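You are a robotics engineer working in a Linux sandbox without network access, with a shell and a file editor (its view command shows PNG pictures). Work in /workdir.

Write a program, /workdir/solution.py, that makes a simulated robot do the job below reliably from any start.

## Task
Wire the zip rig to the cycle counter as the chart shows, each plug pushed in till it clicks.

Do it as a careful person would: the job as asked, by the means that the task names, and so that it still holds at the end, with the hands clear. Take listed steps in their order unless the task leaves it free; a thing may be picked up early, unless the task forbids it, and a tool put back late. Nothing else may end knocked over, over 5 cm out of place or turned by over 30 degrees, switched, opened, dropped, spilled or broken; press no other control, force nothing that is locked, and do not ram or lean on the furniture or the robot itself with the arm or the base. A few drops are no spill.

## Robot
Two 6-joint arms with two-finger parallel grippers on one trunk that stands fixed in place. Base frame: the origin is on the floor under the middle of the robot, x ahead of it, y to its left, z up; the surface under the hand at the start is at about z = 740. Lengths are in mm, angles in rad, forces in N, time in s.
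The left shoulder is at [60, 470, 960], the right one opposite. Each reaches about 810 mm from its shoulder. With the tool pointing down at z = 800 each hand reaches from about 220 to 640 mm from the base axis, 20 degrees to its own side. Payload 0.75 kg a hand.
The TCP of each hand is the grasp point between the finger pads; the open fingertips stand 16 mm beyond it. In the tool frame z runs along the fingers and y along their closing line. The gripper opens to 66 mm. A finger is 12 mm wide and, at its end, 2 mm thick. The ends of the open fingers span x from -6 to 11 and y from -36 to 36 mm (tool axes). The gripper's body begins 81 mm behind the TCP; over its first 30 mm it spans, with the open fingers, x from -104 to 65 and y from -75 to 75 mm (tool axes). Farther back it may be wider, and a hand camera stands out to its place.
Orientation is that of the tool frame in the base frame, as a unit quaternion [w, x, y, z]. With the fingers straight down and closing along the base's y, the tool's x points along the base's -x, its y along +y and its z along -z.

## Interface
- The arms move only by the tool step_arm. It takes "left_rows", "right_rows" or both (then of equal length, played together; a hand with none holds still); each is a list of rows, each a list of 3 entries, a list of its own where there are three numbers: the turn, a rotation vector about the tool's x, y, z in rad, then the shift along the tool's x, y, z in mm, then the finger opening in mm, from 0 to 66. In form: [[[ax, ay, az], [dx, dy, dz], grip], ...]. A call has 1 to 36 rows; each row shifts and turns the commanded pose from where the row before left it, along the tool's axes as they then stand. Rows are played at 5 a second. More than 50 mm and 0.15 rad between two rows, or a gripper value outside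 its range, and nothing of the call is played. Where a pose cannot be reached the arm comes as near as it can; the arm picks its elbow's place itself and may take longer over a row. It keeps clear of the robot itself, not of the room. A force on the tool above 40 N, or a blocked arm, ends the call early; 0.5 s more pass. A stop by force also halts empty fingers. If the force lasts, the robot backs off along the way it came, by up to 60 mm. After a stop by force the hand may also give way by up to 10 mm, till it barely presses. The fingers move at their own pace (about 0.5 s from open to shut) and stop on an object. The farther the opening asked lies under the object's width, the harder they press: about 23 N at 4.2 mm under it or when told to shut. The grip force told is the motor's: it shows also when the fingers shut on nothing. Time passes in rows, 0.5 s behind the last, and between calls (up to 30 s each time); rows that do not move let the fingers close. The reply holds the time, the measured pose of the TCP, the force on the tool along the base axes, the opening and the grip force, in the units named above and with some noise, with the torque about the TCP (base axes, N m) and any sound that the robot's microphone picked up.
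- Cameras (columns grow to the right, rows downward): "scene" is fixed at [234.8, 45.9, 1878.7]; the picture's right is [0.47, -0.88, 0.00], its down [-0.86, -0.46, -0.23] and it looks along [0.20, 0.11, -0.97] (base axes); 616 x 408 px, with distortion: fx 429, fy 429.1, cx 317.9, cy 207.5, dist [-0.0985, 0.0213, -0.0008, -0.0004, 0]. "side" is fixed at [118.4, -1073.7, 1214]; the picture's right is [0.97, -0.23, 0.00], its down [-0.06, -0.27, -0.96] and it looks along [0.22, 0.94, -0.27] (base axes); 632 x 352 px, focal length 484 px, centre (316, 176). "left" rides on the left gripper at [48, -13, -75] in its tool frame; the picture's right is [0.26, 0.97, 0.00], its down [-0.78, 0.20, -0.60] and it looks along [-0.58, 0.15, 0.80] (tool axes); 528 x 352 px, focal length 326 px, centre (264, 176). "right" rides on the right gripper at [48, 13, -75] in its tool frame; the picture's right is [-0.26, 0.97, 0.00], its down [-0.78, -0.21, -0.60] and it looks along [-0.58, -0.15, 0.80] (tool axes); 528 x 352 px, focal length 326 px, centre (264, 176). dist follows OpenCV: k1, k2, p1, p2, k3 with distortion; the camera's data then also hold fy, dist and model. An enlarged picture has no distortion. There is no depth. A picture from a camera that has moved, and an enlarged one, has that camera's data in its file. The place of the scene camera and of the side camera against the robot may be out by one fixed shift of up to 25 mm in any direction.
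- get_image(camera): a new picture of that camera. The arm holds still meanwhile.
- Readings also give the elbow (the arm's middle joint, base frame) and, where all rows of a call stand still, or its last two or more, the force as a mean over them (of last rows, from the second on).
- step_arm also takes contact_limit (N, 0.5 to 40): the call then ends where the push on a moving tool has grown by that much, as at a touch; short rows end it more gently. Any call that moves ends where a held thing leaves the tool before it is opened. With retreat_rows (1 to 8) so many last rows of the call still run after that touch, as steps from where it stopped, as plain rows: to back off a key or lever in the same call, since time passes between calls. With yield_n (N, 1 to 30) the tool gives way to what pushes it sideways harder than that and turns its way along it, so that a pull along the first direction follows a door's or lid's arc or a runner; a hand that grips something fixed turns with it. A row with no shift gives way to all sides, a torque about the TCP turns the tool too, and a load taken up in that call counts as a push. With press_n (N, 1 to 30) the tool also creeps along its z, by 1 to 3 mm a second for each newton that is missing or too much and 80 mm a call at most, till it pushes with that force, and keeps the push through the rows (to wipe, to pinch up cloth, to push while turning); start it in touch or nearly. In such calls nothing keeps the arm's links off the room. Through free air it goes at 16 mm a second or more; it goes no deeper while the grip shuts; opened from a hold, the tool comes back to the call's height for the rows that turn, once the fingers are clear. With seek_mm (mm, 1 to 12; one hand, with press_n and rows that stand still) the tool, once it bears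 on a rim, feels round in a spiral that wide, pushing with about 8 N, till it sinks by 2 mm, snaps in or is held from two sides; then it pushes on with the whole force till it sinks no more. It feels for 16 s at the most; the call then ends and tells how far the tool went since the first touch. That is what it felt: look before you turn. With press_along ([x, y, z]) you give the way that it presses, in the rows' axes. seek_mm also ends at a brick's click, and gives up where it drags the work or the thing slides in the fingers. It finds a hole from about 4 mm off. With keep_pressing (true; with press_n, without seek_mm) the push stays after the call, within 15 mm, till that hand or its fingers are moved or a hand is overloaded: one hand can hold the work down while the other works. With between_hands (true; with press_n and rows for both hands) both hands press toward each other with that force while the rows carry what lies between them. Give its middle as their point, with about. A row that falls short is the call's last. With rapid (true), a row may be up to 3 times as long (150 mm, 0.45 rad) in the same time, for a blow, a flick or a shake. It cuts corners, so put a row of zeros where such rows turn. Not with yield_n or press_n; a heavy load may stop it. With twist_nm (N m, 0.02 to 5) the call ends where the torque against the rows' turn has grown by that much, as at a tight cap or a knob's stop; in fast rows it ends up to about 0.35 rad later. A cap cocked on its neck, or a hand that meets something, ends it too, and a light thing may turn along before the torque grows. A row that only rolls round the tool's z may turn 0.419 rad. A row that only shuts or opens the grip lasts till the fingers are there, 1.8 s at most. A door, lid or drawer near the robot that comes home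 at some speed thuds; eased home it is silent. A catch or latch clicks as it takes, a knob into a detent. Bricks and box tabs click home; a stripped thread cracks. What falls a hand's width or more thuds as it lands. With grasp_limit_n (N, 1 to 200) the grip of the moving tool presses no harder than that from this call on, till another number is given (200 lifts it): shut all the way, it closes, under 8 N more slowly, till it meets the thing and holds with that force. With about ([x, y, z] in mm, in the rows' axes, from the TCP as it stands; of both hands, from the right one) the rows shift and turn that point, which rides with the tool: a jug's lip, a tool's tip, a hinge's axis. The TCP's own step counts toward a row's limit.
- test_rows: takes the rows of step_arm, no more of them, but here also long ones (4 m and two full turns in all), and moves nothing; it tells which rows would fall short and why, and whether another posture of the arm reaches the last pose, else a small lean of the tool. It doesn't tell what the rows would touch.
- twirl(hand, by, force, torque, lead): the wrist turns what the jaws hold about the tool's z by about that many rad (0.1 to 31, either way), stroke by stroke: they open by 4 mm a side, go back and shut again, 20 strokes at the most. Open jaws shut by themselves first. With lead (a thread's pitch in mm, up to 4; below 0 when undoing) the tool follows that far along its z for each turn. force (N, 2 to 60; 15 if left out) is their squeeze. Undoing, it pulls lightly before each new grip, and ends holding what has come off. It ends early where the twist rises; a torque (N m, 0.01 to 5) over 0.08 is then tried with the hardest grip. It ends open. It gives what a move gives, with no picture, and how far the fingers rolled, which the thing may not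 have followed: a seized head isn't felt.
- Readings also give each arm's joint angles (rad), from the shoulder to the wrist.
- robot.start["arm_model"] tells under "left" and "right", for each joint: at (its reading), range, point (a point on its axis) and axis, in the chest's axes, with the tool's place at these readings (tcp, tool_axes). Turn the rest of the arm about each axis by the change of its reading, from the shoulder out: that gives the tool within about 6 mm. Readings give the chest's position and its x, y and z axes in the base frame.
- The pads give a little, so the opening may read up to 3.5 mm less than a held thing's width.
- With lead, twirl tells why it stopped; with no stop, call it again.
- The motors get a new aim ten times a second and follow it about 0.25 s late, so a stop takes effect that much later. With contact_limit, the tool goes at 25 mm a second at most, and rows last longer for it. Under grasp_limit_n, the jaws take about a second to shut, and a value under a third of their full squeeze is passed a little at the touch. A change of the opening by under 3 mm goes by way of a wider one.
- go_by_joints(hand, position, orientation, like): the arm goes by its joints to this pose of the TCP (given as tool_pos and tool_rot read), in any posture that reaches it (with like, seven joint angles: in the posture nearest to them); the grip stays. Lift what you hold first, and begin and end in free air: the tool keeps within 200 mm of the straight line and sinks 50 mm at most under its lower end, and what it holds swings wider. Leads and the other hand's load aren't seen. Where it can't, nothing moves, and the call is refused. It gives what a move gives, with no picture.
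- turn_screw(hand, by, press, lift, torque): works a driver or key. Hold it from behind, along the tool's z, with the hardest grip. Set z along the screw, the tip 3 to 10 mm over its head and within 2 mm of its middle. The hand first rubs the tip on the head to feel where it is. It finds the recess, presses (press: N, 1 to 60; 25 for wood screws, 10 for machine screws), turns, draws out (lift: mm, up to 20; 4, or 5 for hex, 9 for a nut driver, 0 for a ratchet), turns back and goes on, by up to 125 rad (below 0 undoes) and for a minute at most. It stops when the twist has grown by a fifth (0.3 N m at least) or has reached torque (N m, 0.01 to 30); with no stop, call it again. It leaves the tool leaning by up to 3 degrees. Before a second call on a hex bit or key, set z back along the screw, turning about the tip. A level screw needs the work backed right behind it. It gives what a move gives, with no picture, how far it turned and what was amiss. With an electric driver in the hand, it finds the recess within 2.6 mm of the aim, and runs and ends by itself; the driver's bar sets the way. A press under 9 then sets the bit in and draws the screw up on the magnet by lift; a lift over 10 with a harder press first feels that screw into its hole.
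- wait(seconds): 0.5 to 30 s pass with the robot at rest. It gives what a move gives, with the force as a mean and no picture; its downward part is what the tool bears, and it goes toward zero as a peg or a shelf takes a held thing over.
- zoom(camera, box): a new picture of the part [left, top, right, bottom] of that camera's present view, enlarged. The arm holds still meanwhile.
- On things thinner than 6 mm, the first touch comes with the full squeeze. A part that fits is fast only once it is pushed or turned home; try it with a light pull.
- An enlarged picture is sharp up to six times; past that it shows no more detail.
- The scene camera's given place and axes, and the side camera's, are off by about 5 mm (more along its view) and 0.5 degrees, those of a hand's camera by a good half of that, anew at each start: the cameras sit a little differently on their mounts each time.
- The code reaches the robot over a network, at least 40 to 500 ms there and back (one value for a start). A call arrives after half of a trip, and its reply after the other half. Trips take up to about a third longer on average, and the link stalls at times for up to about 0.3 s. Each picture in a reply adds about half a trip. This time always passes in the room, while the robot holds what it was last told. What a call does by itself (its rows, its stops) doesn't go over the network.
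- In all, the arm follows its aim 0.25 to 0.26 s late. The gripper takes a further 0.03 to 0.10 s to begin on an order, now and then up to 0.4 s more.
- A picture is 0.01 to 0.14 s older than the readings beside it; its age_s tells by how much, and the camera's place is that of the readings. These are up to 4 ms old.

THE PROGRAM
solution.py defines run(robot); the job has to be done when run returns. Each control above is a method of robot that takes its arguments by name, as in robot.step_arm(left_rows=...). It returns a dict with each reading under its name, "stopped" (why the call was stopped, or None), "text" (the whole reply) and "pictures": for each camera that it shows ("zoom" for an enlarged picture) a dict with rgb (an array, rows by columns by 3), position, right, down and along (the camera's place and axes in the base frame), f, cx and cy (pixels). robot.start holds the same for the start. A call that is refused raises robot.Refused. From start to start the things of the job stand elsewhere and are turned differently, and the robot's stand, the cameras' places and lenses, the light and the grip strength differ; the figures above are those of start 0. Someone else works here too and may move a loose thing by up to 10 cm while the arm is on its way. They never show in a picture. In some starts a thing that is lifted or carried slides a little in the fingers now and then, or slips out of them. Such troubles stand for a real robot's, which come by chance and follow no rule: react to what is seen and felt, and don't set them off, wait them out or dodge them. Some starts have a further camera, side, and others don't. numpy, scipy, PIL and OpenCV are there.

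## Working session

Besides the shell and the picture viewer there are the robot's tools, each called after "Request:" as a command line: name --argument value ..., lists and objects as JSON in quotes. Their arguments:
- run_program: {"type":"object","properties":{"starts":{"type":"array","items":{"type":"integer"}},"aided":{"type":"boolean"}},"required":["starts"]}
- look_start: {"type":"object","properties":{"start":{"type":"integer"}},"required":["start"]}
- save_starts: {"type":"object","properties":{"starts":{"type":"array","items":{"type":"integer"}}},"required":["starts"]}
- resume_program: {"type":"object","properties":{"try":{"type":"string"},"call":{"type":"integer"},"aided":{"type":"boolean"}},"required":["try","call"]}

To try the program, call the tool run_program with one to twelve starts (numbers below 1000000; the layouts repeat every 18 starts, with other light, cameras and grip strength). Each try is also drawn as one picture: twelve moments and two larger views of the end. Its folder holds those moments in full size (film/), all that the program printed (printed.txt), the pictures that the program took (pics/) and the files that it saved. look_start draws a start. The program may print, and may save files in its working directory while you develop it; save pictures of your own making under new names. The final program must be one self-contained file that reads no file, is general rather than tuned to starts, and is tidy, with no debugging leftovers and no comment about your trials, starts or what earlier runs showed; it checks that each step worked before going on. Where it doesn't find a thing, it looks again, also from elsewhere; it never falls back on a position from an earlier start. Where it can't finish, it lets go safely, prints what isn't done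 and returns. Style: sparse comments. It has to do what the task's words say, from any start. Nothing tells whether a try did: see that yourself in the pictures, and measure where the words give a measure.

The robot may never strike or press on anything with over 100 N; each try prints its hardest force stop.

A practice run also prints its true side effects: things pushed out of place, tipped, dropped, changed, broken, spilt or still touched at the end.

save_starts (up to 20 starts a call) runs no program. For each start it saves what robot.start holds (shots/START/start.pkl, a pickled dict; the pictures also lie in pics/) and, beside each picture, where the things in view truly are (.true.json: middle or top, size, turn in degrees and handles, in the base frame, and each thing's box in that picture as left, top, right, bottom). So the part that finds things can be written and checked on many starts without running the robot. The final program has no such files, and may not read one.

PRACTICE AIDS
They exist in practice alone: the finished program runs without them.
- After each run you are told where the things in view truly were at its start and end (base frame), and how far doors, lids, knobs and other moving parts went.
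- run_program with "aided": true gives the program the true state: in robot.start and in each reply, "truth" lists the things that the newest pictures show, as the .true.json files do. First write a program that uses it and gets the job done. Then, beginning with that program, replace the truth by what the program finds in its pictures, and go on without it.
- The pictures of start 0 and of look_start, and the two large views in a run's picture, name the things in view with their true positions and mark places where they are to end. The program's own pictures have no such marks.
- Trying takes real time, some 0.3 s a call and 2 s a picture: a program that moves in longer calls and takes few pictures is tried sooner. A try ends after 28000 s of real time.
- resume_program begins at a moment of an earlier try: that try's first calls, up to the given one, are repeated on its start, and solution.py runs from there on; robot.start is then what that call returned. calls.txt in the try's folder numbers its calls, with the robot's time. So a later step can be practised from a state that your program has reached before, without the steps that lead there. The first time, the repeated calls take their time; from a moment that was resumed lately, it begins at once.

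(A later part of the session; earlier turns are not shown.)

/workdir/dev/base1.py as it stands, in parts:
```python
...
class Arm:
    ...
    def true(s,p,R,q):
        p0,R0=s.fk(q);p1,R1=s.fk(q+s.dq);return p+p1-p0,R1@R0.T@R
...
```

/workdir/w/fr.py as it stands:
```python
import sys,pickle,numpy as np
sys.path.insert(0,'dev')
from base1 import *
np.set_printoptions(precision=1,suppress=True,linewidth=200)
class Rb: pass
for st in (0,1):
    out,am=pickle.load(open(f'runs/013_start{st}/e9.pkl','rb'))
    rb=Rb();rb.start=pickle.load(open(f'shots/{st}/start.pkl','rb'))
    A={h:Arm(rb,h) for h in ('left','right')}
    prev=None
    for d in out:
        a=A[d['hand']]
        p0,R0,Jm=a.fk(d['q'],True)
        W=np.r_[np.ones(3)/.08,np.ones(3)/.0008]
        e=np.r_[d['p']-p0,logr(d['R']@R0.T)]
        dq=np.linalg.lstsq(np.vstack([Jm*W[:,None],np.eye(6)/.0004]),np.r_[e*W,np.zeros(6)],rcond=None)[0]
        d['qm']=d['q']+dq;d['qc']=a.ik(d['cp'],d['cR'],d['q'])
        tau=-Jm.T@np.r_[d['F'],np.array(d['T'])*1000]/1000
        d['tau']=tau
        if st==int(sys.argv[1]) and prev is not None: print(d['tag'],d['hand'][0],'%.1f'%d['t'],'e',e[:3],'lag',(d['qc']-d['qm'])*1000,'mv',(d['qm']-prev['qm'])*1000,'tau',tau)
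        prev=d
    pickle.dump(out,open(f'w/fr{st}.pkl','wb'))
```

```bash
cd /workdir && python3 w/fr.py 5 && cat > w/fr2.py <<'EOF'
import pickle,numpy as np,json
np.set_printoptions(precision=1,suppress=True,linewidth=200)
for st in (0,1):
    out=pickle.load(open(f'w/fr{st}.pkl','rb'))
    segs=[];
    for i,d in enumerate(out):
        if d['tag']=='gbj': segs.append([])
        if segs and d['tag'] in('rnd','line','down'): segs[-1].append(((d['qc']-d['qm'])*1e3,(d['qm']-out[i-1]['qm'])*1e3))
    for s in segs:
        L=np.array([a for a,b in s]);M=np.array([b for a,b in s])
        P=np.array([np.median(L[M[:,j]>4,j]) for j in range(6)]);N=np.array([np.median(L[M[:,j]<-4,j]) for j in range(6)])
        sd=np.array([np.std(np.r_[L[M[:,j]>4,j]-P[j],L[M[:,j]<-4,j]-N[j]]) for j in range(6)])
        print(st,'mid',(P+N)/2,'half',(P-N)/2,'sd',sd)
for s in range(18):
    S=pickle.load(open(f'shots/{s}/start.pkl','rb'))
    T={}
    import glob
    for f in glob.glob(f'shots/{s}/pics/*.true.json'):
        for t in json.load(open(f))['things']:
            if 'plug' in t['name']: T[(t['name'][0],tuple(t['centre']))]=t
    print(s,S['chest position'],S['left_tool_pos'],S['right_tool_pos'],' '.join('%s%d,%d/%d'%(k[0],k[1][0],k[1][1],(t['yaw']+270)%360-180) for k,t in sorted(T.items(),key=lambda a:(a[0][1][1]<100,a[0][1][0]))))
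EOF
python3 w/fr2.py
```

```text
0 mid [ -0.4 -22.  -10.6   1.1  -2.2  -3.1] half [ 4.5 13.7  5.4  0.7  2.3  4.5] sd [2.1 2.6 3.3 5.1 3.8 6.9]
0 mid [  0.1 -13.5  -9.2  -3.4   1.6  -1.1] half [ 5.7 10.2  7.8  1.9  2.3  6.5] sd [1.9 1.5 2.7 2.2 2.5 3.3]
0 mid [  0.9 -19.7  -7.7  -0.3  -2.6  -1.7] half [ 5.  10.8  8.4  4.1  0.3  1.9] sd [2.  1.8 3.  6.5 3.7 8.3]
1 mid [ -0.1 -21.7  -9.6  -5.1  -1.6   3.6] half [ 3.5 14.7  7.4 -0.4  1.7  1.6] sd [1.9 2.1 3.  5.2 3.7 6.5]
1 mid [  0.4 -13.5  -9.6  -3.    3.1   2.9] half [ 4.2 10.3  7.8  3.3  2.4  5.1] sd [1.  1.7 2.2 1.9 2.3 2.7]
1 mid [ -0.5 -19.3  -8.7   0.7  -1.6  -1.7] half [ 4.5 11.4  7.5  1.8  0.9  4.3] sd [1.7 1.2 1.8 5.  2.6 6.2]
0 [-0.1, 0.1, 959.8] [395.9, 304.7, 1034.8] [350.8, 0.5, 997.3] w258,430/98 y388,615/82 r402,390/99 g451,545/93 o529,578/86 y298,-45/-97 w349,-229/-82 g432,-114/-84 r505,-265/-81 o522,-85/-81
1 [0.1, 0.1, 960.1] [267.8, 111.4, 1064.6] [329.3, -126.4, 1025.0] y198,303/93 r354,389/82 w393,438/84 o409,283/85 g492,372/82 y227,-362/-87 w268,-207/-101 r325,-276/-93 o350,-380/-95 g400,-288/-98
2 [0.1, -0.1, 960.2] [298.5, 294.1, 1116.9] [286.7, 10.0, 998.3] y229,495/91 w308,397/86 r323,483/92 o423,455/84 g469,409/90 y244,-171/-89 w256,-267/-94 o298,-183/-83 r339,-174/-104 g475,-257/-89
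3 [0.2, -0.1, 960.0] [362.4, 370.4, 1121.7] [286.4, -32.6, 1056.2] w266,521/85 y277,390/83 r345,546/89 g388,432/85 o458,408/97 w211,-143/-94 y215,-274/-97 g333,-232/-95 r336,-120/-91 o542,-253/-83
4 [0.2, -0.1, 960.0] [331.9, 120.7, 1025.9] [325.6, -136.1, 1021.4] y226,237/96 w257,344/93 r335,430/90 g366,238/88 o416,272/97 y291,-425/-84 w295,-320/-87 r331,-236/-90 g346,-427/-92 o499,-388/-83
5 [-0.1, 0.1, 959.9] [391.5, 264.9, 1037.1] [278.4, -75.1, 1080.5] y242,378/86 r326,455/92 g371,448/91 o439,376/95 w462,286/78 y201,-286/-94 w339,-368/-100 r351,-210/-88 g423,-204/-82 o497,-288/-85
6 [0.1, 0.0, 960.0] [349.4, 356.3, 1067.5] [287.0, 8.6, 997.8] y318,420/92 w343,538/90 o364,416/86 r374,530/92 g518,459/91 y344,-245/-87 w366,-127/-82 r397,-133/-84 o420,-238/-97 g528,-207/-89
7 [0.1, 0.0, 960.1] [295.9, 195.6, 1093.3] [345.3, -66.5, 998.7] y203,419/94 w321,434/93 g367,294/100 r423,518/95 o498,339/78 y254,-245/-86 w355,-231/-87 r475,-146/-86 g479,-363/-80 o536,-320/-81
8 [0.0, -0.1, 960.2] [296.7, 194.3, 1091.3] [335.7, -108.6, 1045.7] y227,314/97 w279,479/92 r345,322/97 o380,445/95 g488,366/92 w301,-187/-88 y303,-348/-83 o442,-215/-77 r473,-321/-89 g515,-299/-88
9 [-0.0, 0.0, 960.1] [363.1, 332.2, 1023.3] [287.3, -19.0, 1048.1] y257,445/90 w367,382/91 r407,483/89 g539,467/89 o570,555/88 y259,-221/-90 w382,-284/-89 r398,-183/-91 o512,-100/-83 g520,-195/-99
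10 [-0.1, -0.0, 960.0] [431.9, 396.7, 1027.8] [344.3, -73.4, 999.1] y255,552/87 g288,332/122 w312,497/90 r351,508/89 o428,465/91 y220,-113/-93 g276,-295/-118 w281,-161/-109 r341,-158/-91 o436,-201/-89
11 [-0.1, 0.1, 960.2] [297.7, 192.2, 1116.6] [287.3, -12.5, 1037.1] y211,416/93 w287,449/89 g345,419/90 r396,322/72 o453,403/96 y242,-249/-87 w281,-217/-91 r307,-329/-94 g325,-240/-94 o519,-260/-84
12 [0.1, 0.0, 960.2] [307.4, 175.4, 1116.0] [343.8, -72.8, 999.0] g303,296/126 y317,503/85 r336,262/87 w397,470/93 o447,385/87 y255,-160/-95 w376,-194/-99 o410,-278/-101 r461,-375/-88 g511,-323/-79
13 [-0.1, 0.1, 959.9] [265.6, 115.5, 1068.7] [317.1, -156.7, 1075.0] y206,234/92 w210,329/100 r331,239/87 g362,377/90 o469,420/88 y213,-432/-90 r297,-426/-93 g359,-289/-90 o446,-246/-92
14 [-0.1, 0.1, 960.1] [438.0, 387.6, 1070.1] [346.3, -61.5, 1032.3] y256,431/88 r299,345/73 w321,472/89 g420,563/95 o458,390/88 y239,-235/-92 w258,-183/-106 r301,-303/-95 o431,-275/-92 g464,-99/-86
15 [-0.0, -0.0, 959.9] [344.7, 237.5, 1079.9] [270.4, -101.7, 1056.8] y213,279/96 w301,378/96 r334,286/89 o442,358/81 g494,524/90 w208,-270/-98 y277,-383/-84 o341,-298/-92 r380,-371/-96 g490,-142/-90
16 [0.1, -0.0, 959.9] [365.0, 203.4, 1032.9] [345.6, -68.2, 1030.5] y258,451/88 r310,309/82 w368,459/82 o432,339/89 g474,379/92 y200,-211/-102 w276,-201/-98 o418,-327/-91 g495,-286/-88
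17 [-0.0, -0.2, 960.0] [313.0, 278.9, 1119.5] [350.9, -0.3, 996.9] y233,494/88 r334,521/89 w387,600/88 g404,379/94 o496,472/88 y206,-171/-92 r325,-144/-88 g337,-268/-87 w381,-66/-91 o477,-194/-92
```

```bash
cd /workdir && cat runs/004_start0/printed.txt | head -12 && cat runs/005_start0/printed.txt | head -40; python3 - <<'EOF'
import pickle,numpy as np
S=pickle.load(open('/workdir/shots/0/start.pkl','rb'))
print(S['text'])
EOF
```

```text
tilt -30 [(0, 246.875), (15, 232.03125), (25, 217.1875), (35, 208.28125)]
tilt -15 [(0, 246.875), (15, 220.15625), (25, 214.21875), (35, 208.28125)]
tilt 0 [(0, 246.875), (15, 220.15625), (25, 211.25), (35, 208.28125)]
tilt 15 [(0, 246.875), (15, 220.15625), (25, 214.21875), (35, 208.28125)]
tilt 30 [(0, 246.875), (15, 229.0625), (25, 214.21875), (35, 211.25)]
high [(780, 235.0), (800, 229.0625), (830, 217.1875), (860, 205.3125), (890, 184.53125)]
yaw0 [(-30, 181.5625), (0, 229.0625), (30, 297.34375)]
yaw45 [(-30, 214.21875), (0, 237.96875), (30, 267.65625)]
side left [394.  397.2 805.1] err [ 4.  -2.8  5.1 -0.3 -0.6  0.3] F [-0.2 -1.4  3.4]
side left [379.5 383.  773.3] err [-0.5 -2.   3.3 -0.2 -0.1 -0.1] F [-7.5  1.4  3. ]
z left [379.5 383.  773.3] err [-0.5 -2.   3.3 -0.2 -0.1 -0.1] F [-7.5  1.4  3. ]
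top left [407.  386.6 793.7] err [ 5.  -3.4  3.7 -0.2 -0.6 -0.2] F [0.3 0.  2.6]
tilt 0 [(0, 247.5), (15, 213.75), (25, 195.0), (35, 191.25)]
tilt 20 [(0, 247.5), (15, 210.0), (25, 195.0), (35, 191.25)]
   fine [-1.5 -0.7 -2.8] [ 0.3 -0.1 -0.1] [-8.   3.3  2.6]
   fine [-1.5 -0.2 -0.6] [-0.1 -0.  -0.3] [-4.4  2.7  3.5]
   fine [-2.4  0.5  0. ] [ 0.1  0.3 -0.2] [1.2 0.5 3.2]
   fine [0.1 0.7 1.4] [ 0.   0.2 -0. ] [ 4.5 -2.4  0.7]
   fine [1.  0.3 2. ] [-0.   0.1 -0. ] [ 6.  -2.1 -1.2]
pre left [402.6 377.5 784.1] err [ 2.8 -0.4 -1.7 -0.2 -0.3  0.3] F [ 1.6 -1.8 -3. ] w 26.2 [([402.0, 390.0, 747.0], 9.0, 90)]
   fine [ 0.2  0.6 -2.5] [-0.  -0.1  0.4] [-6.5  2.6  3.5]
   fine [-0.6  1.4 -0.1] [0.2 0.1 0.3] [-6.1  3.1  3.4]
   fine [-1.  -0.6 -0.1] [ 0.2  0.1 -0.2] [-5.   2.4  2.3]
   fine [-1.3 -1.3 -0.4] [-0.1  0.3 -0.3] [-1.8  1.5  1.9]
   fine [-1.2 -1.3 -0.2] [-0.1  0.3 -0.3] [-1.9  2.1  3.2]
pre left [404.8 378.1 765.6] err [ 4.7  1.8  3.2 -0.2 -0.7  0.5] F [-1.2  1.7  3.5] w 26.2 [([402.0, 390.0, 747.0], 9.0, 90)]
STOP stopped in row 4 (left hand): the force on the tool changed by as much as was asked; the commanded pose now lies on the row's line, as far along as the tool got
time_s: 32.5
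left_tool_pos: [394.6, 380.0, 756.5]
left_tool_rot: [-0.137, 0.759, -0.605, -0.201]
left_ft_force: [-1.4, 1.5, -0.2]
left_torque: [-0.05, -0.15, -0.03]
left_width: 26.2
left_grasp_force: 0.1
left_joint angles: [0.461, 0.616, 0.0, 1.869, -0.405, 1.045, 2.531]
left_elbow: [258.7, 372.3, 1167.2]
right_tool_pos: [329.4, -251.3, 999.2]
right_tool_rot: [-0.001, 0.001, 1.0, 0.004]
right_ft_force: [3.8, 3.9, 1.9]
right_torque: [-0.09, 0.08, -0.06]
right_width: 65.9
right_grasp_force: 0.1
right_joint angles: [0.677, -0.023, 0.0, 1.803, 0.009, 1.358, 0.677]
right_elbow: [102.0, -435.2, 1261.8]
left joints allow a turn about the tool's z of: [5.585, -0.524]
chest position: [-0.1, 0.1, 959.8]
chest axes: [[1.0, 0.0, 0.0], [0.0, 1.0, 0.0], [0.0, 0.0, 1.0]]
stopped in row 4 (left hand): the force on the tool changed by as much as was asked; the commanded pose now lies on the row's line, as far along as the tool got
[402.9 378.1 758.9] [404.  377.4 755.8]
down left [402.9 378.1 758.9] err [0. 0. 0. 0. 0. 0.] F [-1.4  1.5 -0.2] w 26.2 [([402.0, 390.0, 747.0], 9.0, 90)]
[] 12.8 23.5 [402.2 378.6 759.6] [-5.9  3.1  1.5]
shut left [402.2 378.6 759.6] err [-0.8  0.4  0.7  0.2  0.3  0.2] F [-5.9  3.1  1.5] w 12.8 [([398.0, 389.0, 747.0], 11.0, 90)]
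time_s: 0.0
left_tool_pos: [395.9, 304.7, 1034.8]
left_tool_rot: [-0.01, 0.0, 1.0, 0.004]
left_ft_force: [-0.6, 0.2, -0.9]
left_torque: [0.01, -0.05, 0.01]
left_width: 65.9
left_grasp_force: 0.1
left_joint angles: [0.457, 0.066, 0.0, 1.574, 0.0, 1.524, 0.456]
left_elbow: [128.9, 434.0, 1254.9]
right_tool_pos: [350.8, 0.5, 997.3]
right_tool_rot: [-0.006, -0.005, 1.0, -0.009]
right_ft_force: [0.1, -0.4, 0.4]
right_torque: [-0.06, -0.02, 0.01]
right_width: 65.9
right_grasp_force: 0.0
right_joint angles: [1.016, 0.944, 0.0, 0.253, 0.002, 1.965, 1.007]
right_elbow: [206.7, -233.0, 1088.5]
chest position: [-0.1, 0.1, 959.8]
chest axes: [[1.0, 0.0, 0.0], [0.0, 1.0, 0.0], [0.0, 0.0, 1.0]]
```

View /workdir/runs/005_start0/film.png

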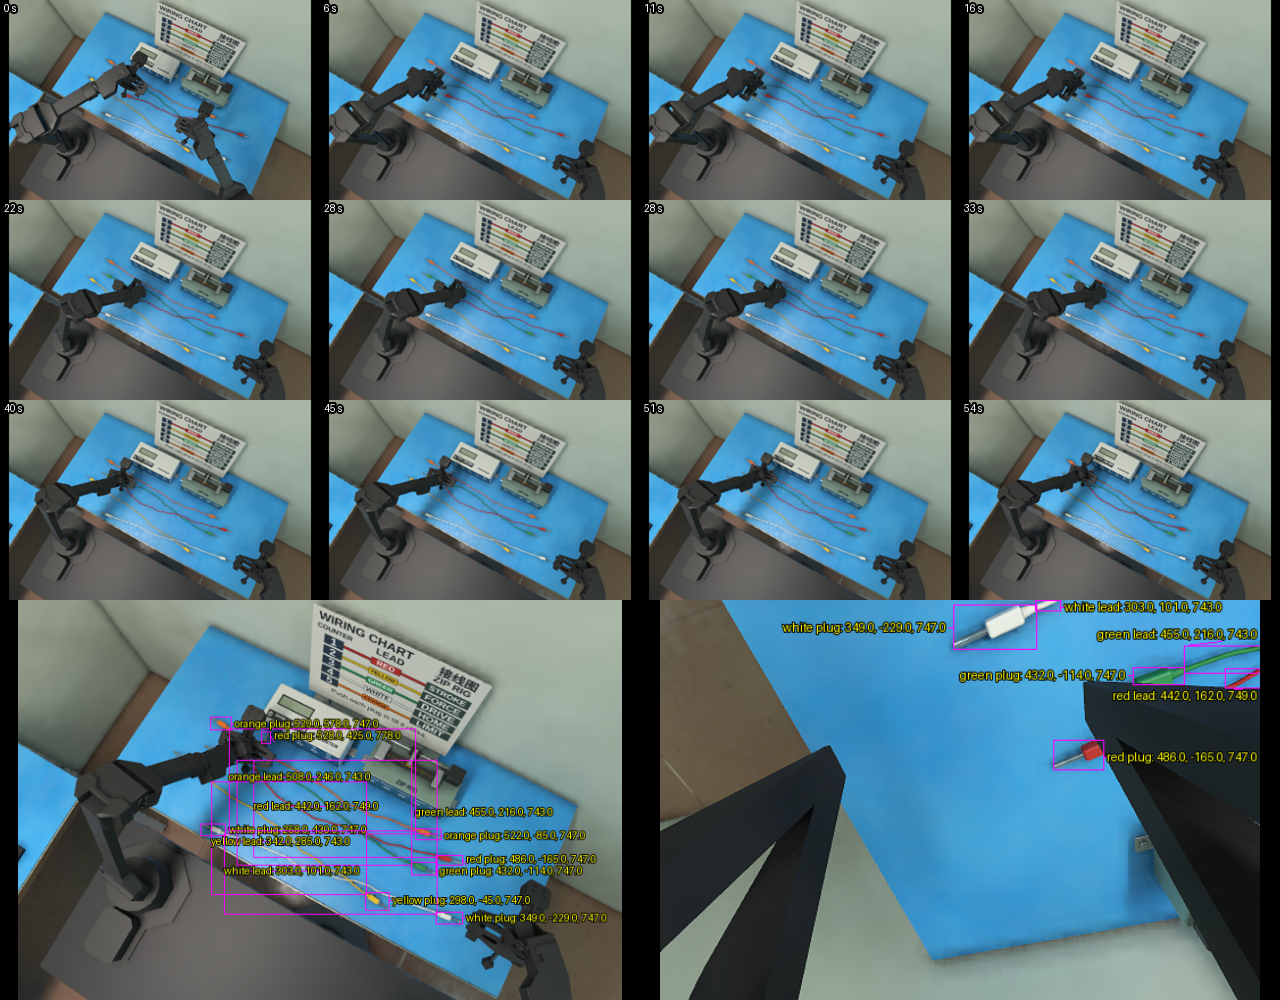

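```bash
mkdir -p /workdir/src && cd /workdir && cat > src/a_geom.py <<'EOF'
"""Wire the zip rig to the cycle counter as the chart shows. Lengths in mm, base frame."""
import itertools
from dataclasses import dataclass, field

import cv2
import numpy as np
from scipy.ndimage import map_coordinates
from scipy.optimize import least_squares, linear_sum_assignment
from scipy.spatial.transform import Rotation

TABLE = 740.0
SOCKET_Z = TABLE + 40
PITCH = 45.0
RING_RADIUS = 9.75
BODY_LENGTH, BODY_WIDTH, PIN_LENGTH, PIN_RADIUS = 30.0, 14.0, 30.0, 3.2
REST_Z = TABLE + BODY_WIDTH / 2
TIP = BODY_LENGTH / 2 + PIN_LENGTH
X, Y, Z = np.eye(3)


class Trouble(Exception):
    pass


def turn(vector):
    return cv2.Rodrigues(np.asarray(vector, float))[0]


def turn_vector(R):
    return Rotation.from_matrix(R).as_rotvec()


def unit(v):
    return v / np.linalg.norm(v, axis=-1, keepdims=True)


def angle_about(axis, a, b):
    return np.arctan2(axis @ np.cross(a, b), a @ b - (a @ axis) * (b @ axis))


def heading(degrees):
    return turn(Z * np.radians(degrees))


def attitude(yaw, tilt=0.0, roll=0.0):
    """Tool axes for a level plug that points along yaw, with the wrist tilted back over its cable."""
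    return heading(yaw) @ turn(X * np.radians(roll)) @ turn(-Y * np.radians(tilt)) @ np.diag([-1.0, 1, -1])


EOF
cat > src/b_arm.py <<'EOF'
class Arm:
    """One arm in true coordinates: joint offsets, sag and friction are taken out here."""

    JOINTS = [0, 1, 3, 4, 5, 6]
    STIFFNESS = np.array([65, 400, 340, 16, 60, 16]) * 1e3

    def __init__(self, robot, name):
        self.robot, self.name = robot, name
        self.side = 1 if name == "left" else -1
        model, chest = robot.start["arm_model"][name], np.round(robot.start["chest position"])
        self.zero = np.array(model["at"])[self.JOINTS]
        self.limits = np.array(model["range"])[self.JOINTS]
        self.axes = unit(np.array(model["axis"])[self.JOINTS])
        self.points = np.array(model["point"])[self.JOINTS] + chest
        self.tcp = np.array(model["tcp"]) + chest
        self.tool = Rotation.from_matrix(np.array(model["tool_axes"]).T).as_matrix()
        self.errors = np.zeros(12)  # joint offsets, the camera's shift, the camera's turn
        self.read(robot.start)
        p, R, _ = self.fk(self.q)
        picture = robot.start["pictures"][name]
        self.eye = R.T @ (picture["position"] - p)
        self.eye_axes = R.T @ np.column_stack([picture[k] for k in ("right", "down", "along")])
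        self.command, self.opening = self.q.copy(), 66.0
        self.trim, self.sense = np.zeros(6), np.zeros(6)

    def fk(self, q):
        R, t, axes, points = np.eye(3), np.zeros(3), [], []
        for axis, point, angle in zip(self.axes, self.points, q - self.zero):
            axes.append(R @ axis)
            points.append(t + R @ point)
            R = R @ turn(axis * angle)
            t = points[-1] - R @ point
        p, axes = t + R @ self.tcp, np.array(axes)
        return p, R @ self.tool, np.vstack([np.cross(axes, p - points).T, axes.T])

    def ik(self, p, R):
        """Joint readings that put the tool truly at this pose; out of reach, the elbow is past its limit."""
        a, (shoulder, elbow, wrist) = self.axes, self.points[[1, 2, 4]]
        spin = R @ self.tool.T
        aim = p - spin @ (self.tcp - wrist) - shoulder
        d = np.zeros(6)
        d[0] = angle_about(a[0], wrist - shoulder, aim)
        upper, fore = elbow - shoulder, wrist - elbow
        cosine = (aim @ aim - upper @ upper - fore @ fore) / 2 / np.linalg.norm(upper) / np.linalg.norm(fore)
        d[2] = np.arccos(np.clip(cosine, -1, 1)) - angle_about(a[2], upper, fore)
        d[1] = angle_about(a[1], upper + turn(a[2] * d[2]) @ fore, turn(-a[0] * d[0]) @ aim)
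        rest = (turn(a[0] * d[0]) @ turn(a[1] * d[1]) @ turn(a[2] * d[2])).T @ spin
        d[4] = np.arccos(np.clip(-a[3] @ rest @ -a[5], -1, 1)) - angle_about(a[4], a[3], a[5])
        d[3] = angle_about(a[3], turn(a[4] * d[4]) @ a[5], rest @ a[5])
        d[5] = angle_about(a[5], a[4], (turn(a[3] * d[3]) @ turn(a[4] * d[4])).T @ rest @ a[4])
        return (self.zero + d - self.errors[:6] + np.pi) % (2 * np.pi) - np.pi

    def reaches(self, p, R):
        q, margin = self.ik(p, R), np.array([0.1, 0.08, 0.14, 0.1, 0.08, 0.08])
        return q[4] > 0.25 and all(q > self.limits[:, 0] + margin) and all(q < self.limits[:, 1] - margin)

    def pose(self):
        return self.fk(self.q + self.errors[:6])[:2]

    def read(self, reply):
        """The joint readings are coarse, so the finer tool pose is merged in."""
        q = np.array(reply[self.name + "_joint angles"])[self.JOINTS]
        p, R, J = self.fk(q)
        seen = Rotation.from_quat(np.roll(reply[self.name + "_tool_rot"], -1)).as_matrix()
        miss = np.r_[reply[self.name + "_tool_pos"] - p, turn_vector(seen @ R.T)]
        weight = np.repeat([12.0, 1200.0], 3)
        system = np.vstack([J * weight[:, None], np.eye(6) * 1200])
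        self.q = q + np.linalg.lstsq(system, np.r_[miss * weight, np.zeros(6)], rcond=None)[0]
        self.width = reply[self.name + "_width"]
        self.force = np.array(reply[self.name + "_ft_force"])

    def lag(self, q):
        """How far the command must lead the joints, for gravity and for friction in the present sense."""
        radius = np.hypot(*(self.fk(q)[0] - 200 * self.fk(q)[1][:, 2] - self.points[1])[:2])
        sag = np.array([0, -0.047 * radius, -9, 0, 0, 0])
        play = np.array([4, 3 + 0.019 * radius, 6.5, 2, 1.5, 3.5])
        return (sag + play * self.sense) * 1e-3 + self.trim

    def line(self, goal, step):
        """Joint waypoints: the tool goes straight and turns the way the joints would."""
        (a, Ra, _), (b, Rb, _) = self.fk(self.q + self.errors[:6]), self.fk(goal + self.errors[:6])
        n = max(np.linalg.norm(b - a) / step, abs(goal - self.q).max() / 0.09,
                np.linalg.norm(turn_vector(Ra.T @ Rb)) / 0.09)
        shares = np.linspace(0, 1, int(n) + 2)[1:-1]
        if n > 2:
            shares = np.r_[shares, (shares[-1] + 2) / 3]
        turns = [self.fk(self.q + s * (goal - self.q) + self.errors[:6])[1] for s in shares]
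        return [self.ik(a + s * (b - a), R) for s, R in zip(shares, turns)] + [goal]

    def rows(self, commands):
        rows, last = [], self.command
        for command in commands:
            parts = 1
            while True:
                poses = [self.fk(q)[:2] for q in np.linspace(last, command, parts + 1)]
                steps = [(turn_vector(Ra.T @ Rb), Ra.T @ (b - a)) for (a, Ra), (b, Rb) in zip(poses, poses[1:])]
                if all(np.linalg.norm(w) < 0.14 and np.linalg.norm(d) < 48 for w, d in steps):
                    break
                parts += 1
            rows += [[w.tolist(), d.tolist(), self.opening] for w, d in steps]
            last = command
        return rows

    def play(self, commands, **options):
        rows, text = self.rows(commands), ""
        self.command = commands[-1]
        for i in range(0, len(rows), 36):
            reply = self.robot.step_arm(**{self.name + "_rows": rows[i:i + 36]}, **options)
            self.read(reply)
            text += reply["text"]
            if reply["stopped"]:
                self.command = self.q.copy()
                self.trim[:] = 0
                break
        return text, reply["stopped"]

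    def follow(self, path, learn=True):
        commands, last = [], self.q
        for q in path:
            self.sense = np.where(abs(q - last) > 1.2e-3, np.sign(q - last), self.sense)
            commands.append(q + self.lag(q))
            last = q
        _, stopped = self.play(commands)
        if stopped:
            raise Trouble(stopped)
        if learn:
            self.trim = np.clip(self.trim + 0.8 * np.clip(last - self.q, -0.012, 0.012), -0.04, 0.04)

    def move(self, p, R, step=35, within=None, tries=4):
        goal = self.ik(np.asarray(p, float), R)
        for _ in range(tries if within else 1):
            self.follow(self.line(goal, step))
            if within and np.linalg.norm(self.pose()[0] - p) < within:
                break

    def grip(self, opening, rows=2):
        self.opening = float(opening)
        self.play([self.command] * rows)

    def view(self, box=None):
        if box is None:
            return View(self, self.robot.get_image(camera=self.name)["pictures"][self.name])
        return View(self, self.robot.zoom(camera=self.name, box=[int(v) for v in box])["pictures"]["zoom"])

    def viewpoint(self, target, distance, yaw, pitch, roll=0):
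        """The tool pose from which the target shows below the fingers, seen along yaw and pitch."""
        sight = heading(yaw) @ turn(Y * np.radians(pitch)) @ turn(X * np.radians(roll))
        camera = sight @ np.array([[0, 0, 1.0], [1, 0, 0], [0, 1, 0]]) @ turn([-0.31, -0.13 * self.side, 0])
        R = camera @ self.eye_axes.T
        return target - distance * sight[:, 0] - R @ self.eye, R


class View:
    """A picture of a hand camera."""

    def __init__(self, arm, picture):
        self.arm, self.q, self.rgb = arm, arm.q.copy(), picture["rgb"]
        self.f, self.centre = picture["f"], np.array([picture["cx"], picture["cy"]]) - 0.5
        p, R, _ = arm.fk(self.q)
        self.eye = R.T @ (picture["position"] - p)
        self.eye_axes = R.T @ np.column_stack([picture[k] for k in ("right", "down", "along")])
        self.locate(arm.errors)

    def locate(self, errors):
        self.tcp, self.tool, _ = self.arm.fk(self.q + errors[:6])
        self.position = self.tcp + self.tool @ (self.eye + errors[6:9])
        self.axes = self.tool @ turn(errors[9:]) @ self.eye_axes

    def project(self, points):
        v = (np.asarray(points) - self.position) @ self.axes
        return self.f * v[..., :2] / np.maximum(v[..., 2:], 1) + self.centre

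    def ray(self, pixels):
        v = (np.asarray(pixels) - self.centre) / self.f
        return np.concatenate([v, np.ones_like(v[..., :1])], -1) @ self.axes.T

    def on_level(self, pixels, z):
        ray = self.ray(pixels)
        return self.position + ray * (z - self.position[2]) / np.minimum(ray[..., 2:], -1e-3)

    def scale(self, point):
        return self.f / ((point - self.position) @ self.axes[:, 2])


EOF
cat > w/t1.py <<'EOF'
import pickle
exec(open('src/a_geom.py').read()+open('src/b_arm.py').read())
np.set_printoptions(precision=3,suppress=True,linewidth=200)
class Rb: pass
rng=np.random.default_rng(0)
for st in (0,1,6):
  rb=Rb();rb.start=pickle.load(open(f'shots/{st}/start.pkl','rb'))
  for h in ('left','right'):
    a=Arm(rb,h);E=[]
    for k in range(200):
        q=rng.uniform([-1,-.5,.1,-1.2,.25,-3],[1.5,1.2,2.5,1.2,2,3]);p,R,_=a.fk(q);q2=a.ik(p,R);p2,R2,_=a.fk(q2)
        E.append((abs(q2-q).max(),np.linalg.norm(p2-p),np.linalg.norm(turn_vector(R2@R.T))))
    print(st,h,np.median(E,0),np.percentile(E,90,axis=0),a.eye, angle_about(a.axes[4],a.axes[3],a.axes[5]),a.q)
    p,R=a.viewpoint(np.array([570,300,780.]),300,0,25)
    C=R@a.eye_axes;v=C.T@(np.array([570,300,780.])-p-R@a.eye);print(p,326*v[:2]/v[2]+[264,176],R[:,2])
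EOF
python3 w/t1.py
```

```text
0 left [0.    0.068 0.   ] [0.001 0.113 0.   ] [ 48.744 -12.644 -74.559] 1.523539005709365 [0.457 0.067 1.574 0.001 1.523 0.456]
[386.038 288.372 891.7  ] [308.078  70.943] [ 0.714 -0.113 -0.69 ]
0 right [0.    0.076 0.   ] [0.05  0.125 0.   ] [ 48.865  11.824 -74.339] 1.965651228011133 [1.017 0.944 0.253 0.002 1.965 1.007]
[385.663 312.784 891.778] [219.975  70.951] [ 0.714  0.116 -0.691]
1 left [0.    0.058 0.   ] [0.001 0.089 0.   ] [ 48.158 -13.32  -74.755] 1.669542775190499 [1.045 0.206 1.288 0.002 1.67  1.04 ]
[385.957 288.928 891.131] [308.056  70.941] [ 0.713 -0.115 -0.691]
1 right [0.    0.095 0.   ] [0.003 0.141 0.   ] [ 47.135  12.581 -74.395] 1.572217377257502 [0.906 0.284 1.308 0.    1.572 0.9  ]
[384.87  311.272 890.671] [219.964  70.956] [ 0.714  0.114 -0.69 ]
6 left [0.    0.076 0.   ] [0.006 0.12  0.   ] [ 48.118 -12.316 -75.013] 1.5949843962389734 [ 0.375 -0.149  1.714 -0.     1.594  0.373]
[385.834 287.925 890.919] [308.047  70.941] [ 0.714 -0.116 -0.69 ]
6 right [0.    0.071 0.   ] [0.002 0.122 0.   ] [ 48.863  13.863 -74.767] 1.7495964741909342 [1.128 0.698 0.72  0.001 1.75  1.119]
[386.621 310.657 891.886] [219.943  70.976] [ 0.715  0.114 -0.69 ]
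```

```bash
cd /workdir && cat > w/design.py <<'EOF'
import pickle
exec(open('src/a_geom.py').read()+open('src/b_arm.py').read())
np.set_printoptions(precision=2,suppress=True,linewidth=200)
class Rb: pass
rb=Rb();rb.start=pickle.load(open(f'shots/0/start.pkl','rb'))
A={h:Arm(rb,h) for h in ('left','right')}
def rings(b): return np.array([b[0],b[1],780])+np.outer(90-45*np.arange(5),[-np.sin(b[2]),np.cos(b[2]),0])
def meas(v,h,k,q):
    a=A[h];e=v[6:18] if h=='left' else v[18:30]
    p,R,_=a.fk(q+e[:6]);c=p+R@(a.eye+e[6:9]);C=R@turn(e[9:])@a.eye_axes
    x=(rings(v[3*k:3*k+3])-c)@C;return (326*x[:,:2]/x[:,2:]).ravel()
def jac(f,v):
    f0=f(v);return np.array([(f(v+d*1e-4)-f0)/1e-4 for d in np.eye(len(v))]).T
prior=np.r_[[100,100,1]*2,([.05]*6+[2.5]*3+[.005]*3)*2]
def ok(h,k,opt,face,yc):
    a=A[h];t=np.array([face,yc-310*k,780.]);p,R=a.viewpoint(t,*opt)
    return a.reaches(p,R) and p[2]>815 and p[0]>250 and p[0]<face-70,a.ik(p,R)
cands=[]
for h,k in (('left',0),('left',1),('right',1)):
    for opt in itertools.product((230,330),(-45,-30,-15,0,15,30,45),(20,35,50),(-20,0,20)):
        if all(ok(h,k,opt,f,y)[0] for f,y in ((530,255),(615,255),(530,415),(615,415))) : cands.append((h,k,opt))
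print(len(cands),[sum(c[:2]==x for c in cands) for x in (('left',0),('left',1),('right',1))])
v0=np.r_[572,335,0,572,25,0,np.zeros(24)]
Js={c:jac(lambda v:meas(v,c[0],c[1],ok(*c,572,335)[1]),v0)/.4 for c in cands}
work=[('left',(400,400,757),(90,30,0)),('left',(250,300,757),(90,0,15)),('left',(500,550,757),(90,30,0)),('left',(530,380,780),(0,20,0)),('left',(530,80,780),(0,30,-15)),
('right',(400,-200,757),(-90,30,0)),('right',(250,-300,757),(-90,0,-15)),('right',(530,-50,780),(0,30,20))]
Ws=[]
for h,p,o in work:
    a=A[h];q=a.ik(np.array(p,float),attitude(*o));R0=a.fk(q)[1]
    def f(v):
        e=v[6:18] if h=='left' else v[18:30];p,R,_=a.fk(q+e[:6]);return np.r_[p,np.degrees(turn_vector(R@R0.T))*2,e[6:9]]
    Ws.append(jac(f,v0))
W=np.vstack(Ws);H=np.diag(prior**-2.);ch=[]
for i in range(16):
    c=min(cands,key=lambda c:np.trace(W@np.linalg.solve(H+Js[c].T@Js[c],W.T)));H=H+Js[c].T@Js[c];cands.remove(c)
    print(c,np.sqrt(np.trace(W@np.linalg.solve(H,W.T))/len(work)))
for w,x in zip(work,Ws): print(w,np.sqrt(np.diag(x@np.linalg.solve(H,x.T))))
EOF
python3 w/design.py
```

```text
193 [92, 54, 47]
('left', 1, (330, -15, 35, -20)) 34.711344670627255
('right', 1, (230, 30, 35, -20)) 16.270207095699373
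('left', 1, (330, 45, 50, 20)) 11.424645423257566
('right', 1, (330, -45, 50, -20)) 5.939089172154302
('left', 1, (230, 0, 20, -20)) 4.645190611699323
('right', 1, (330, 0, 20, 0)) 3.276725125022949
('left', 1, (230, -45, 35, 20)) 2.513740982569237
('right', 1, (330, -30, 50, 20)) 1.8463622051934354
('left', 1, (330, -45, 20, -20)) 1.5225168041197232
('right', 1, (230, 15, 35, 20)) 1.3382108022103536
('left', 1, (230, -45, 35, -20)) 1.2063889199751023
('right', 1, (330, 45, 35, -20)) 1.1167773473553992
('left', 0, (230, 0, 20, -20)) 1.0485766236872107
('right', 1, (330, 30, 20, -20)) 0.9861131301558393
('left', 0, (230, -15, 20, 20)) 0.9545461339582624
('right', 1, (230, 15, 20, -20)) 0.9230258145320379
('left', (400, 400, 757), (90, 30, 0)) [0.19 0.18 0.18 0.04 0.29 0.51 0.29 0.38 0.31]
('left', (250, 300, 757), (90, 0, 15)) [0.2  0.14 0.14 0.16 0.06 0.57 0.29 0.38 0.31]
('left', (500, 550, 757), (90, 30, 0)) [0.18 0.21 0.22 0.03 0.29 0.51 0.29 0.38 0.31]
('left', (530, 380, 780), (0, 20, 0)) [0.19 0.22 0.23 0.2  0.06 0.55 0.29 0.38 0.31]
('left', (530, 80, 780), (0, 30, -15)) [0.21 0.24 0.3  0.29 0.14 0.49 0.29 0.38 0.31]
('right', (400, -200, 757), (-90, 30, 0)) [0.2  0.19 0.25 0.06 0.29 0.51 0.3  0.4  0.42]
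('right', (250, -300, 757), (-90, 0, -15)) [0.27 0.18 0.15 0.16 0.06 0.56 0.3  0.4  0.42]
('right', (530, -50, 780), (0, 30, 20)) [0.27 0.23 0.33 0.29 0.18 0.48 0.3  0.4  0.42]
```

```bash
cd /workdir && cat > src/c_panel.py <<'EOF'
def find_rings(view):
    """Pale rings with a dark hole, as rows of column, row and diameter."""
    grey = cv2.GaussianBlur(cv2.resize(view.rgb[..., 0], None, fx=2, fy=2, interpolation=cv2.INTER_CUBIC), (0, 0), 1)
    hits = []
    for level in (28, 35, 45, 58, 72, 90, 110, 130, 155):
        contours, tree = cv2.findContours(np.uint8(grey > level), cv2.RETR_CCOMP, cv2.CHAIN_APPROX_NONE)
        for hole, links in zip(contours, tree[0] if contours else ()):
            rim = contours[links[3]]
            if links[3] < 0 or len(hole) < 8 or not 25 < len(rim) < 900:
                continue
            (centre, size, angle), (middle, bore, _) = cv2.fitEllipse(rim), cv2.fitEllipse(hole)
            local = (rim[:, 0] - centre) @ heading(angle)[:2, :2] / size * 2
            if (np.std(np.linalg.norm(local, axis=1)) < 0.04 and 0.25 ** 2 < np.prod(bore) / np.prod(size) < 0.52 ** 2
                    and np.hypot(*np.subtract(centre, middle)) < 0.08 * max(size)):
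                hits.append([centre[0] / 2 - 0.25, centre[1] / 2 - 0.25, max(size) / 2])
    hits, rings = np.reshape(hits, (-1, 3)), []
    while len(hits):
        same = np.linalg.norm(hits[:, :2] - hits[0, :2], axis=1) < 3
        rings.append(np.median(hits[same], axis=0))
        hits = hits[~same]
    return np.reshape(rings, (-1, 3))


def find_socket_rows(view):
    """Each full row of five sockets in the view: its pixels from left to right, and roughly its middle."""
    rings = find_rings(view)
    places = view.position + view.ray(rings[:, :2]) * view.f * 2 * RING_RADIUS / rings[:, 2:]
    for a, b in itertools.permutations(range(len(rings)), 2):
        span = places[a] - places[b]
        if abs(span[1] - 4 * PITCH) > 45 or np.linalg.norm(span) > 6 * PITCH:
            continue
        expected = view.project(np.linspace(places[a], places[b], 5))
        gaps = np.linalg.norm(expected[:, None] - rings[:, :2], axis=2) / rings[:, 2]
        if gaps.min(axis=1).max() < 0.45:
            row = gaps.argmin(axis=1)
            yield rings[row, :2], places[row].mean(axis=0)


@dataclass(eq=False)
class Panel:
    """The front of a box. Its yaw points into the box."""

    x: float
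    y: float
    yaw: float = 0.0

    @property
    def middle(self):
        return np.array([self.x, self.y, SOCKET_Z])

    @property
    def axes(self):
        return heading(self.yaw)

    @property
    def sockets(self):
        return self.middle + np.outer(PITCH * np.arange(2, -3, -1), self.axes[:, 1])


class Survey:
    """Fits the panels' places and both arms' errors to every sighting of the sockets."""

    SPREAD = np.repeat([0.05, 2.5, 0.005], [6, 3, 3])

    def __init__(self, arms):
        self.arms, self.panels, self.sightings = arms, [], []

    def add(self, view):
        rows = list(find_socket_rows(view))
        for pixels, middle in rows:
            known = [p for p in self.panels if abs(p.y - middle[1]) < 130]
            if not known:
                known = [Panel(*middle[:2])]
                self.panels += known
            self.sightings.append((view, known[0], pixels))
        if rows:
            self.fit()
        return bool(rows)

    def misses(self, values):
        for arm, errors in zip(self.arms, values[:24].reshape(2, 12)):
            arm.errors = errors * self.SPREAD
        for panel, place in zip(self.panels, values[24:].reshape(-1, 3)):
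            panel.x, panel.y, panel.yaw = place
        misses = [values[:24], values[26::3] / 10]
        for view, panel, pixels in self.sightings:
            view.locate(view.arm.errors)
            misses.append((view.project(panel.sockets) - pixels).ravel() / 0.4)
        return np.concatenate(misses)

    def fit(self):
        start = np.r_[np.ravel([arm.errors / self.SPREAD for arm in self.arms]),
                      np.ravel([(p.x, p.y, p.yaw) for p in self.panels])]
        rough = least_squares(self.misses, start, x_scale="jac", max_nfev=8)
        self.misses(least_squares(self.misses, rough.x, x_scale="jac", loss="soft_l1", f_scale=2, max_nfev=8).x)

    def count(self, arm, panel=None):
        return sum(view.arm is arm and panel in (None, seen) for view, seen, _ in self.sightings)


EOF
cat > src/x_dbg.py <<'EOF'
import pickle,time,traceback
np.set_printoptions(precision=1,suppress=True,linewidth=170)
class Spy:
    def __init__(s,robot):
        s.robot=robot;s.start=robot.start;s.Refused=robot.Refused;s.truth=robot.start.get('truth');s.n=0;s.t=0;s.last=robot.start
    def __getattr__(s,name):
        f=getattr(s.robot,name)
        def g(**kw):
            r=f(**kw);s.n+=1;s.last=r;s.t=r.get('time_s',s.t)
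            if r.get('truth'): s.truth=r['truth']
            return r
        return g
    def plugs(s,c=None): return [(t['name'][:-5],np.array(t['centre']),(t['yaw']+270)%360-180,t['tilt']) for t in (s.truth or []) if t['name'].endswith('plug') and c in (None,t['name'][:-5])]
VIEWS=[]
_view=Arm.view
def _spy_view(self,box=None):
    v=_view(self,box);r=self.robot.last
    VIEWS.append(dict(n=self.robot.n,hand=self.name,q=v.q,pic=list(r['pictures'].values())[0],truth=self.robot.plugs(),errors=self.errors.copy(),tag=TAG[0],width=self.width))
    return v
TAG=['']
Arm.view=_spy_view
def dump(robot,**kw):
    for v in VIEWS:
        if 'rgb' in v['pic']: v['pic']=dict(v['pic']);v['png']=cv2.imencode('.png',v['pic'].pop('rgb'))[1]
    pickle.dump(dict(views=VIEWS,start={k:v for k,v in robot.start.items()},**kw),open('dump.pkl','wb'))
EOF
cat > src/e10.py <<'EOF'
def run(robot):
    robot=Spy(robot)
    L,R=arms=[Arm(robot,'left'),Arm(robot,'right')]
    S=Survey(arms)
    def park(a): a.move([280,420*a.side,1010],attitude(0),step=45)
    def look(a,t,*o):
        p,Rr=a.viewpoint(np.array(t,float),*o)
        if not a.reaches(p,Rr): print('skip',o);return
        a.move(p,Rr,step=45);e=a.pose()[0]-p;a.grip(66,1);e2=a.pose()[0]-p
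        t0=time.process_time();ok=S.add(a.view());print(a.name,o,ok,e,e2,a.trim*1000,S.panels,'%.1f'%(time.process_time()-t0))
    park(R);TAG[0]='cal'
    for y in (335,25,260,100,410,-50):
        if not any(abs(p.y-y)<130 for p in S.panels): look(L,(570,y,780),350,0,27,0)
    C,G=sorted(S.panels,key=lambda p:-p.y)
    for o in ((230,0,22,-20),(240,-15,22,20),(280,30,45,20)): look(L,C.middle,*o)
    for a in arms:
        for o in ((330,0,25,0),(330,-45,50,-20),(330,-30,50,20),(330,45,40,-20),(330,30,22,20),(230,30,35,-20),(230,15,35,20),(230,-35,30,20)):
            look(a,G.middle,*o)
        TAG[0]='table'
        ys=(600,450,300,150) if a is L else (-10,-150,-290,-430)
        for k,y in enumerate(ys):
            for x in ((235,400),(400,235))[k%2]:
                p=np.array([x,y,930.]);Rr=attitude(0,-20 if x<300 else -10)
                if not a.reaches(p,Rr): print('skip',p);continue
                a.move(p,Rr,step=45);e=a.pose()[0]-p;a.grip(66,1);print(p,e);a.view()
        park(a);TAG[0]='cal'
    for a in arms: print(np.degrees(a.errors[:6]).round(2).tolist(),a.errors[6:9],np.degrees(a.errors[9:]).round(2).tolist())
    for v,p,px in S.sightings: print(v.arm.name,(v.project(p.sockets)-px).ravel())
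    dump(robot,errors=[a.errors for a in arms],panels=[(p.x,p.y,p.yaw) for p in S.panels])
EOF
cat src/a_geom.py src/b_arm.py src/c_panel.py src/x_dbg.py src/e10.py > solution.py
```

```text
(no output)
```

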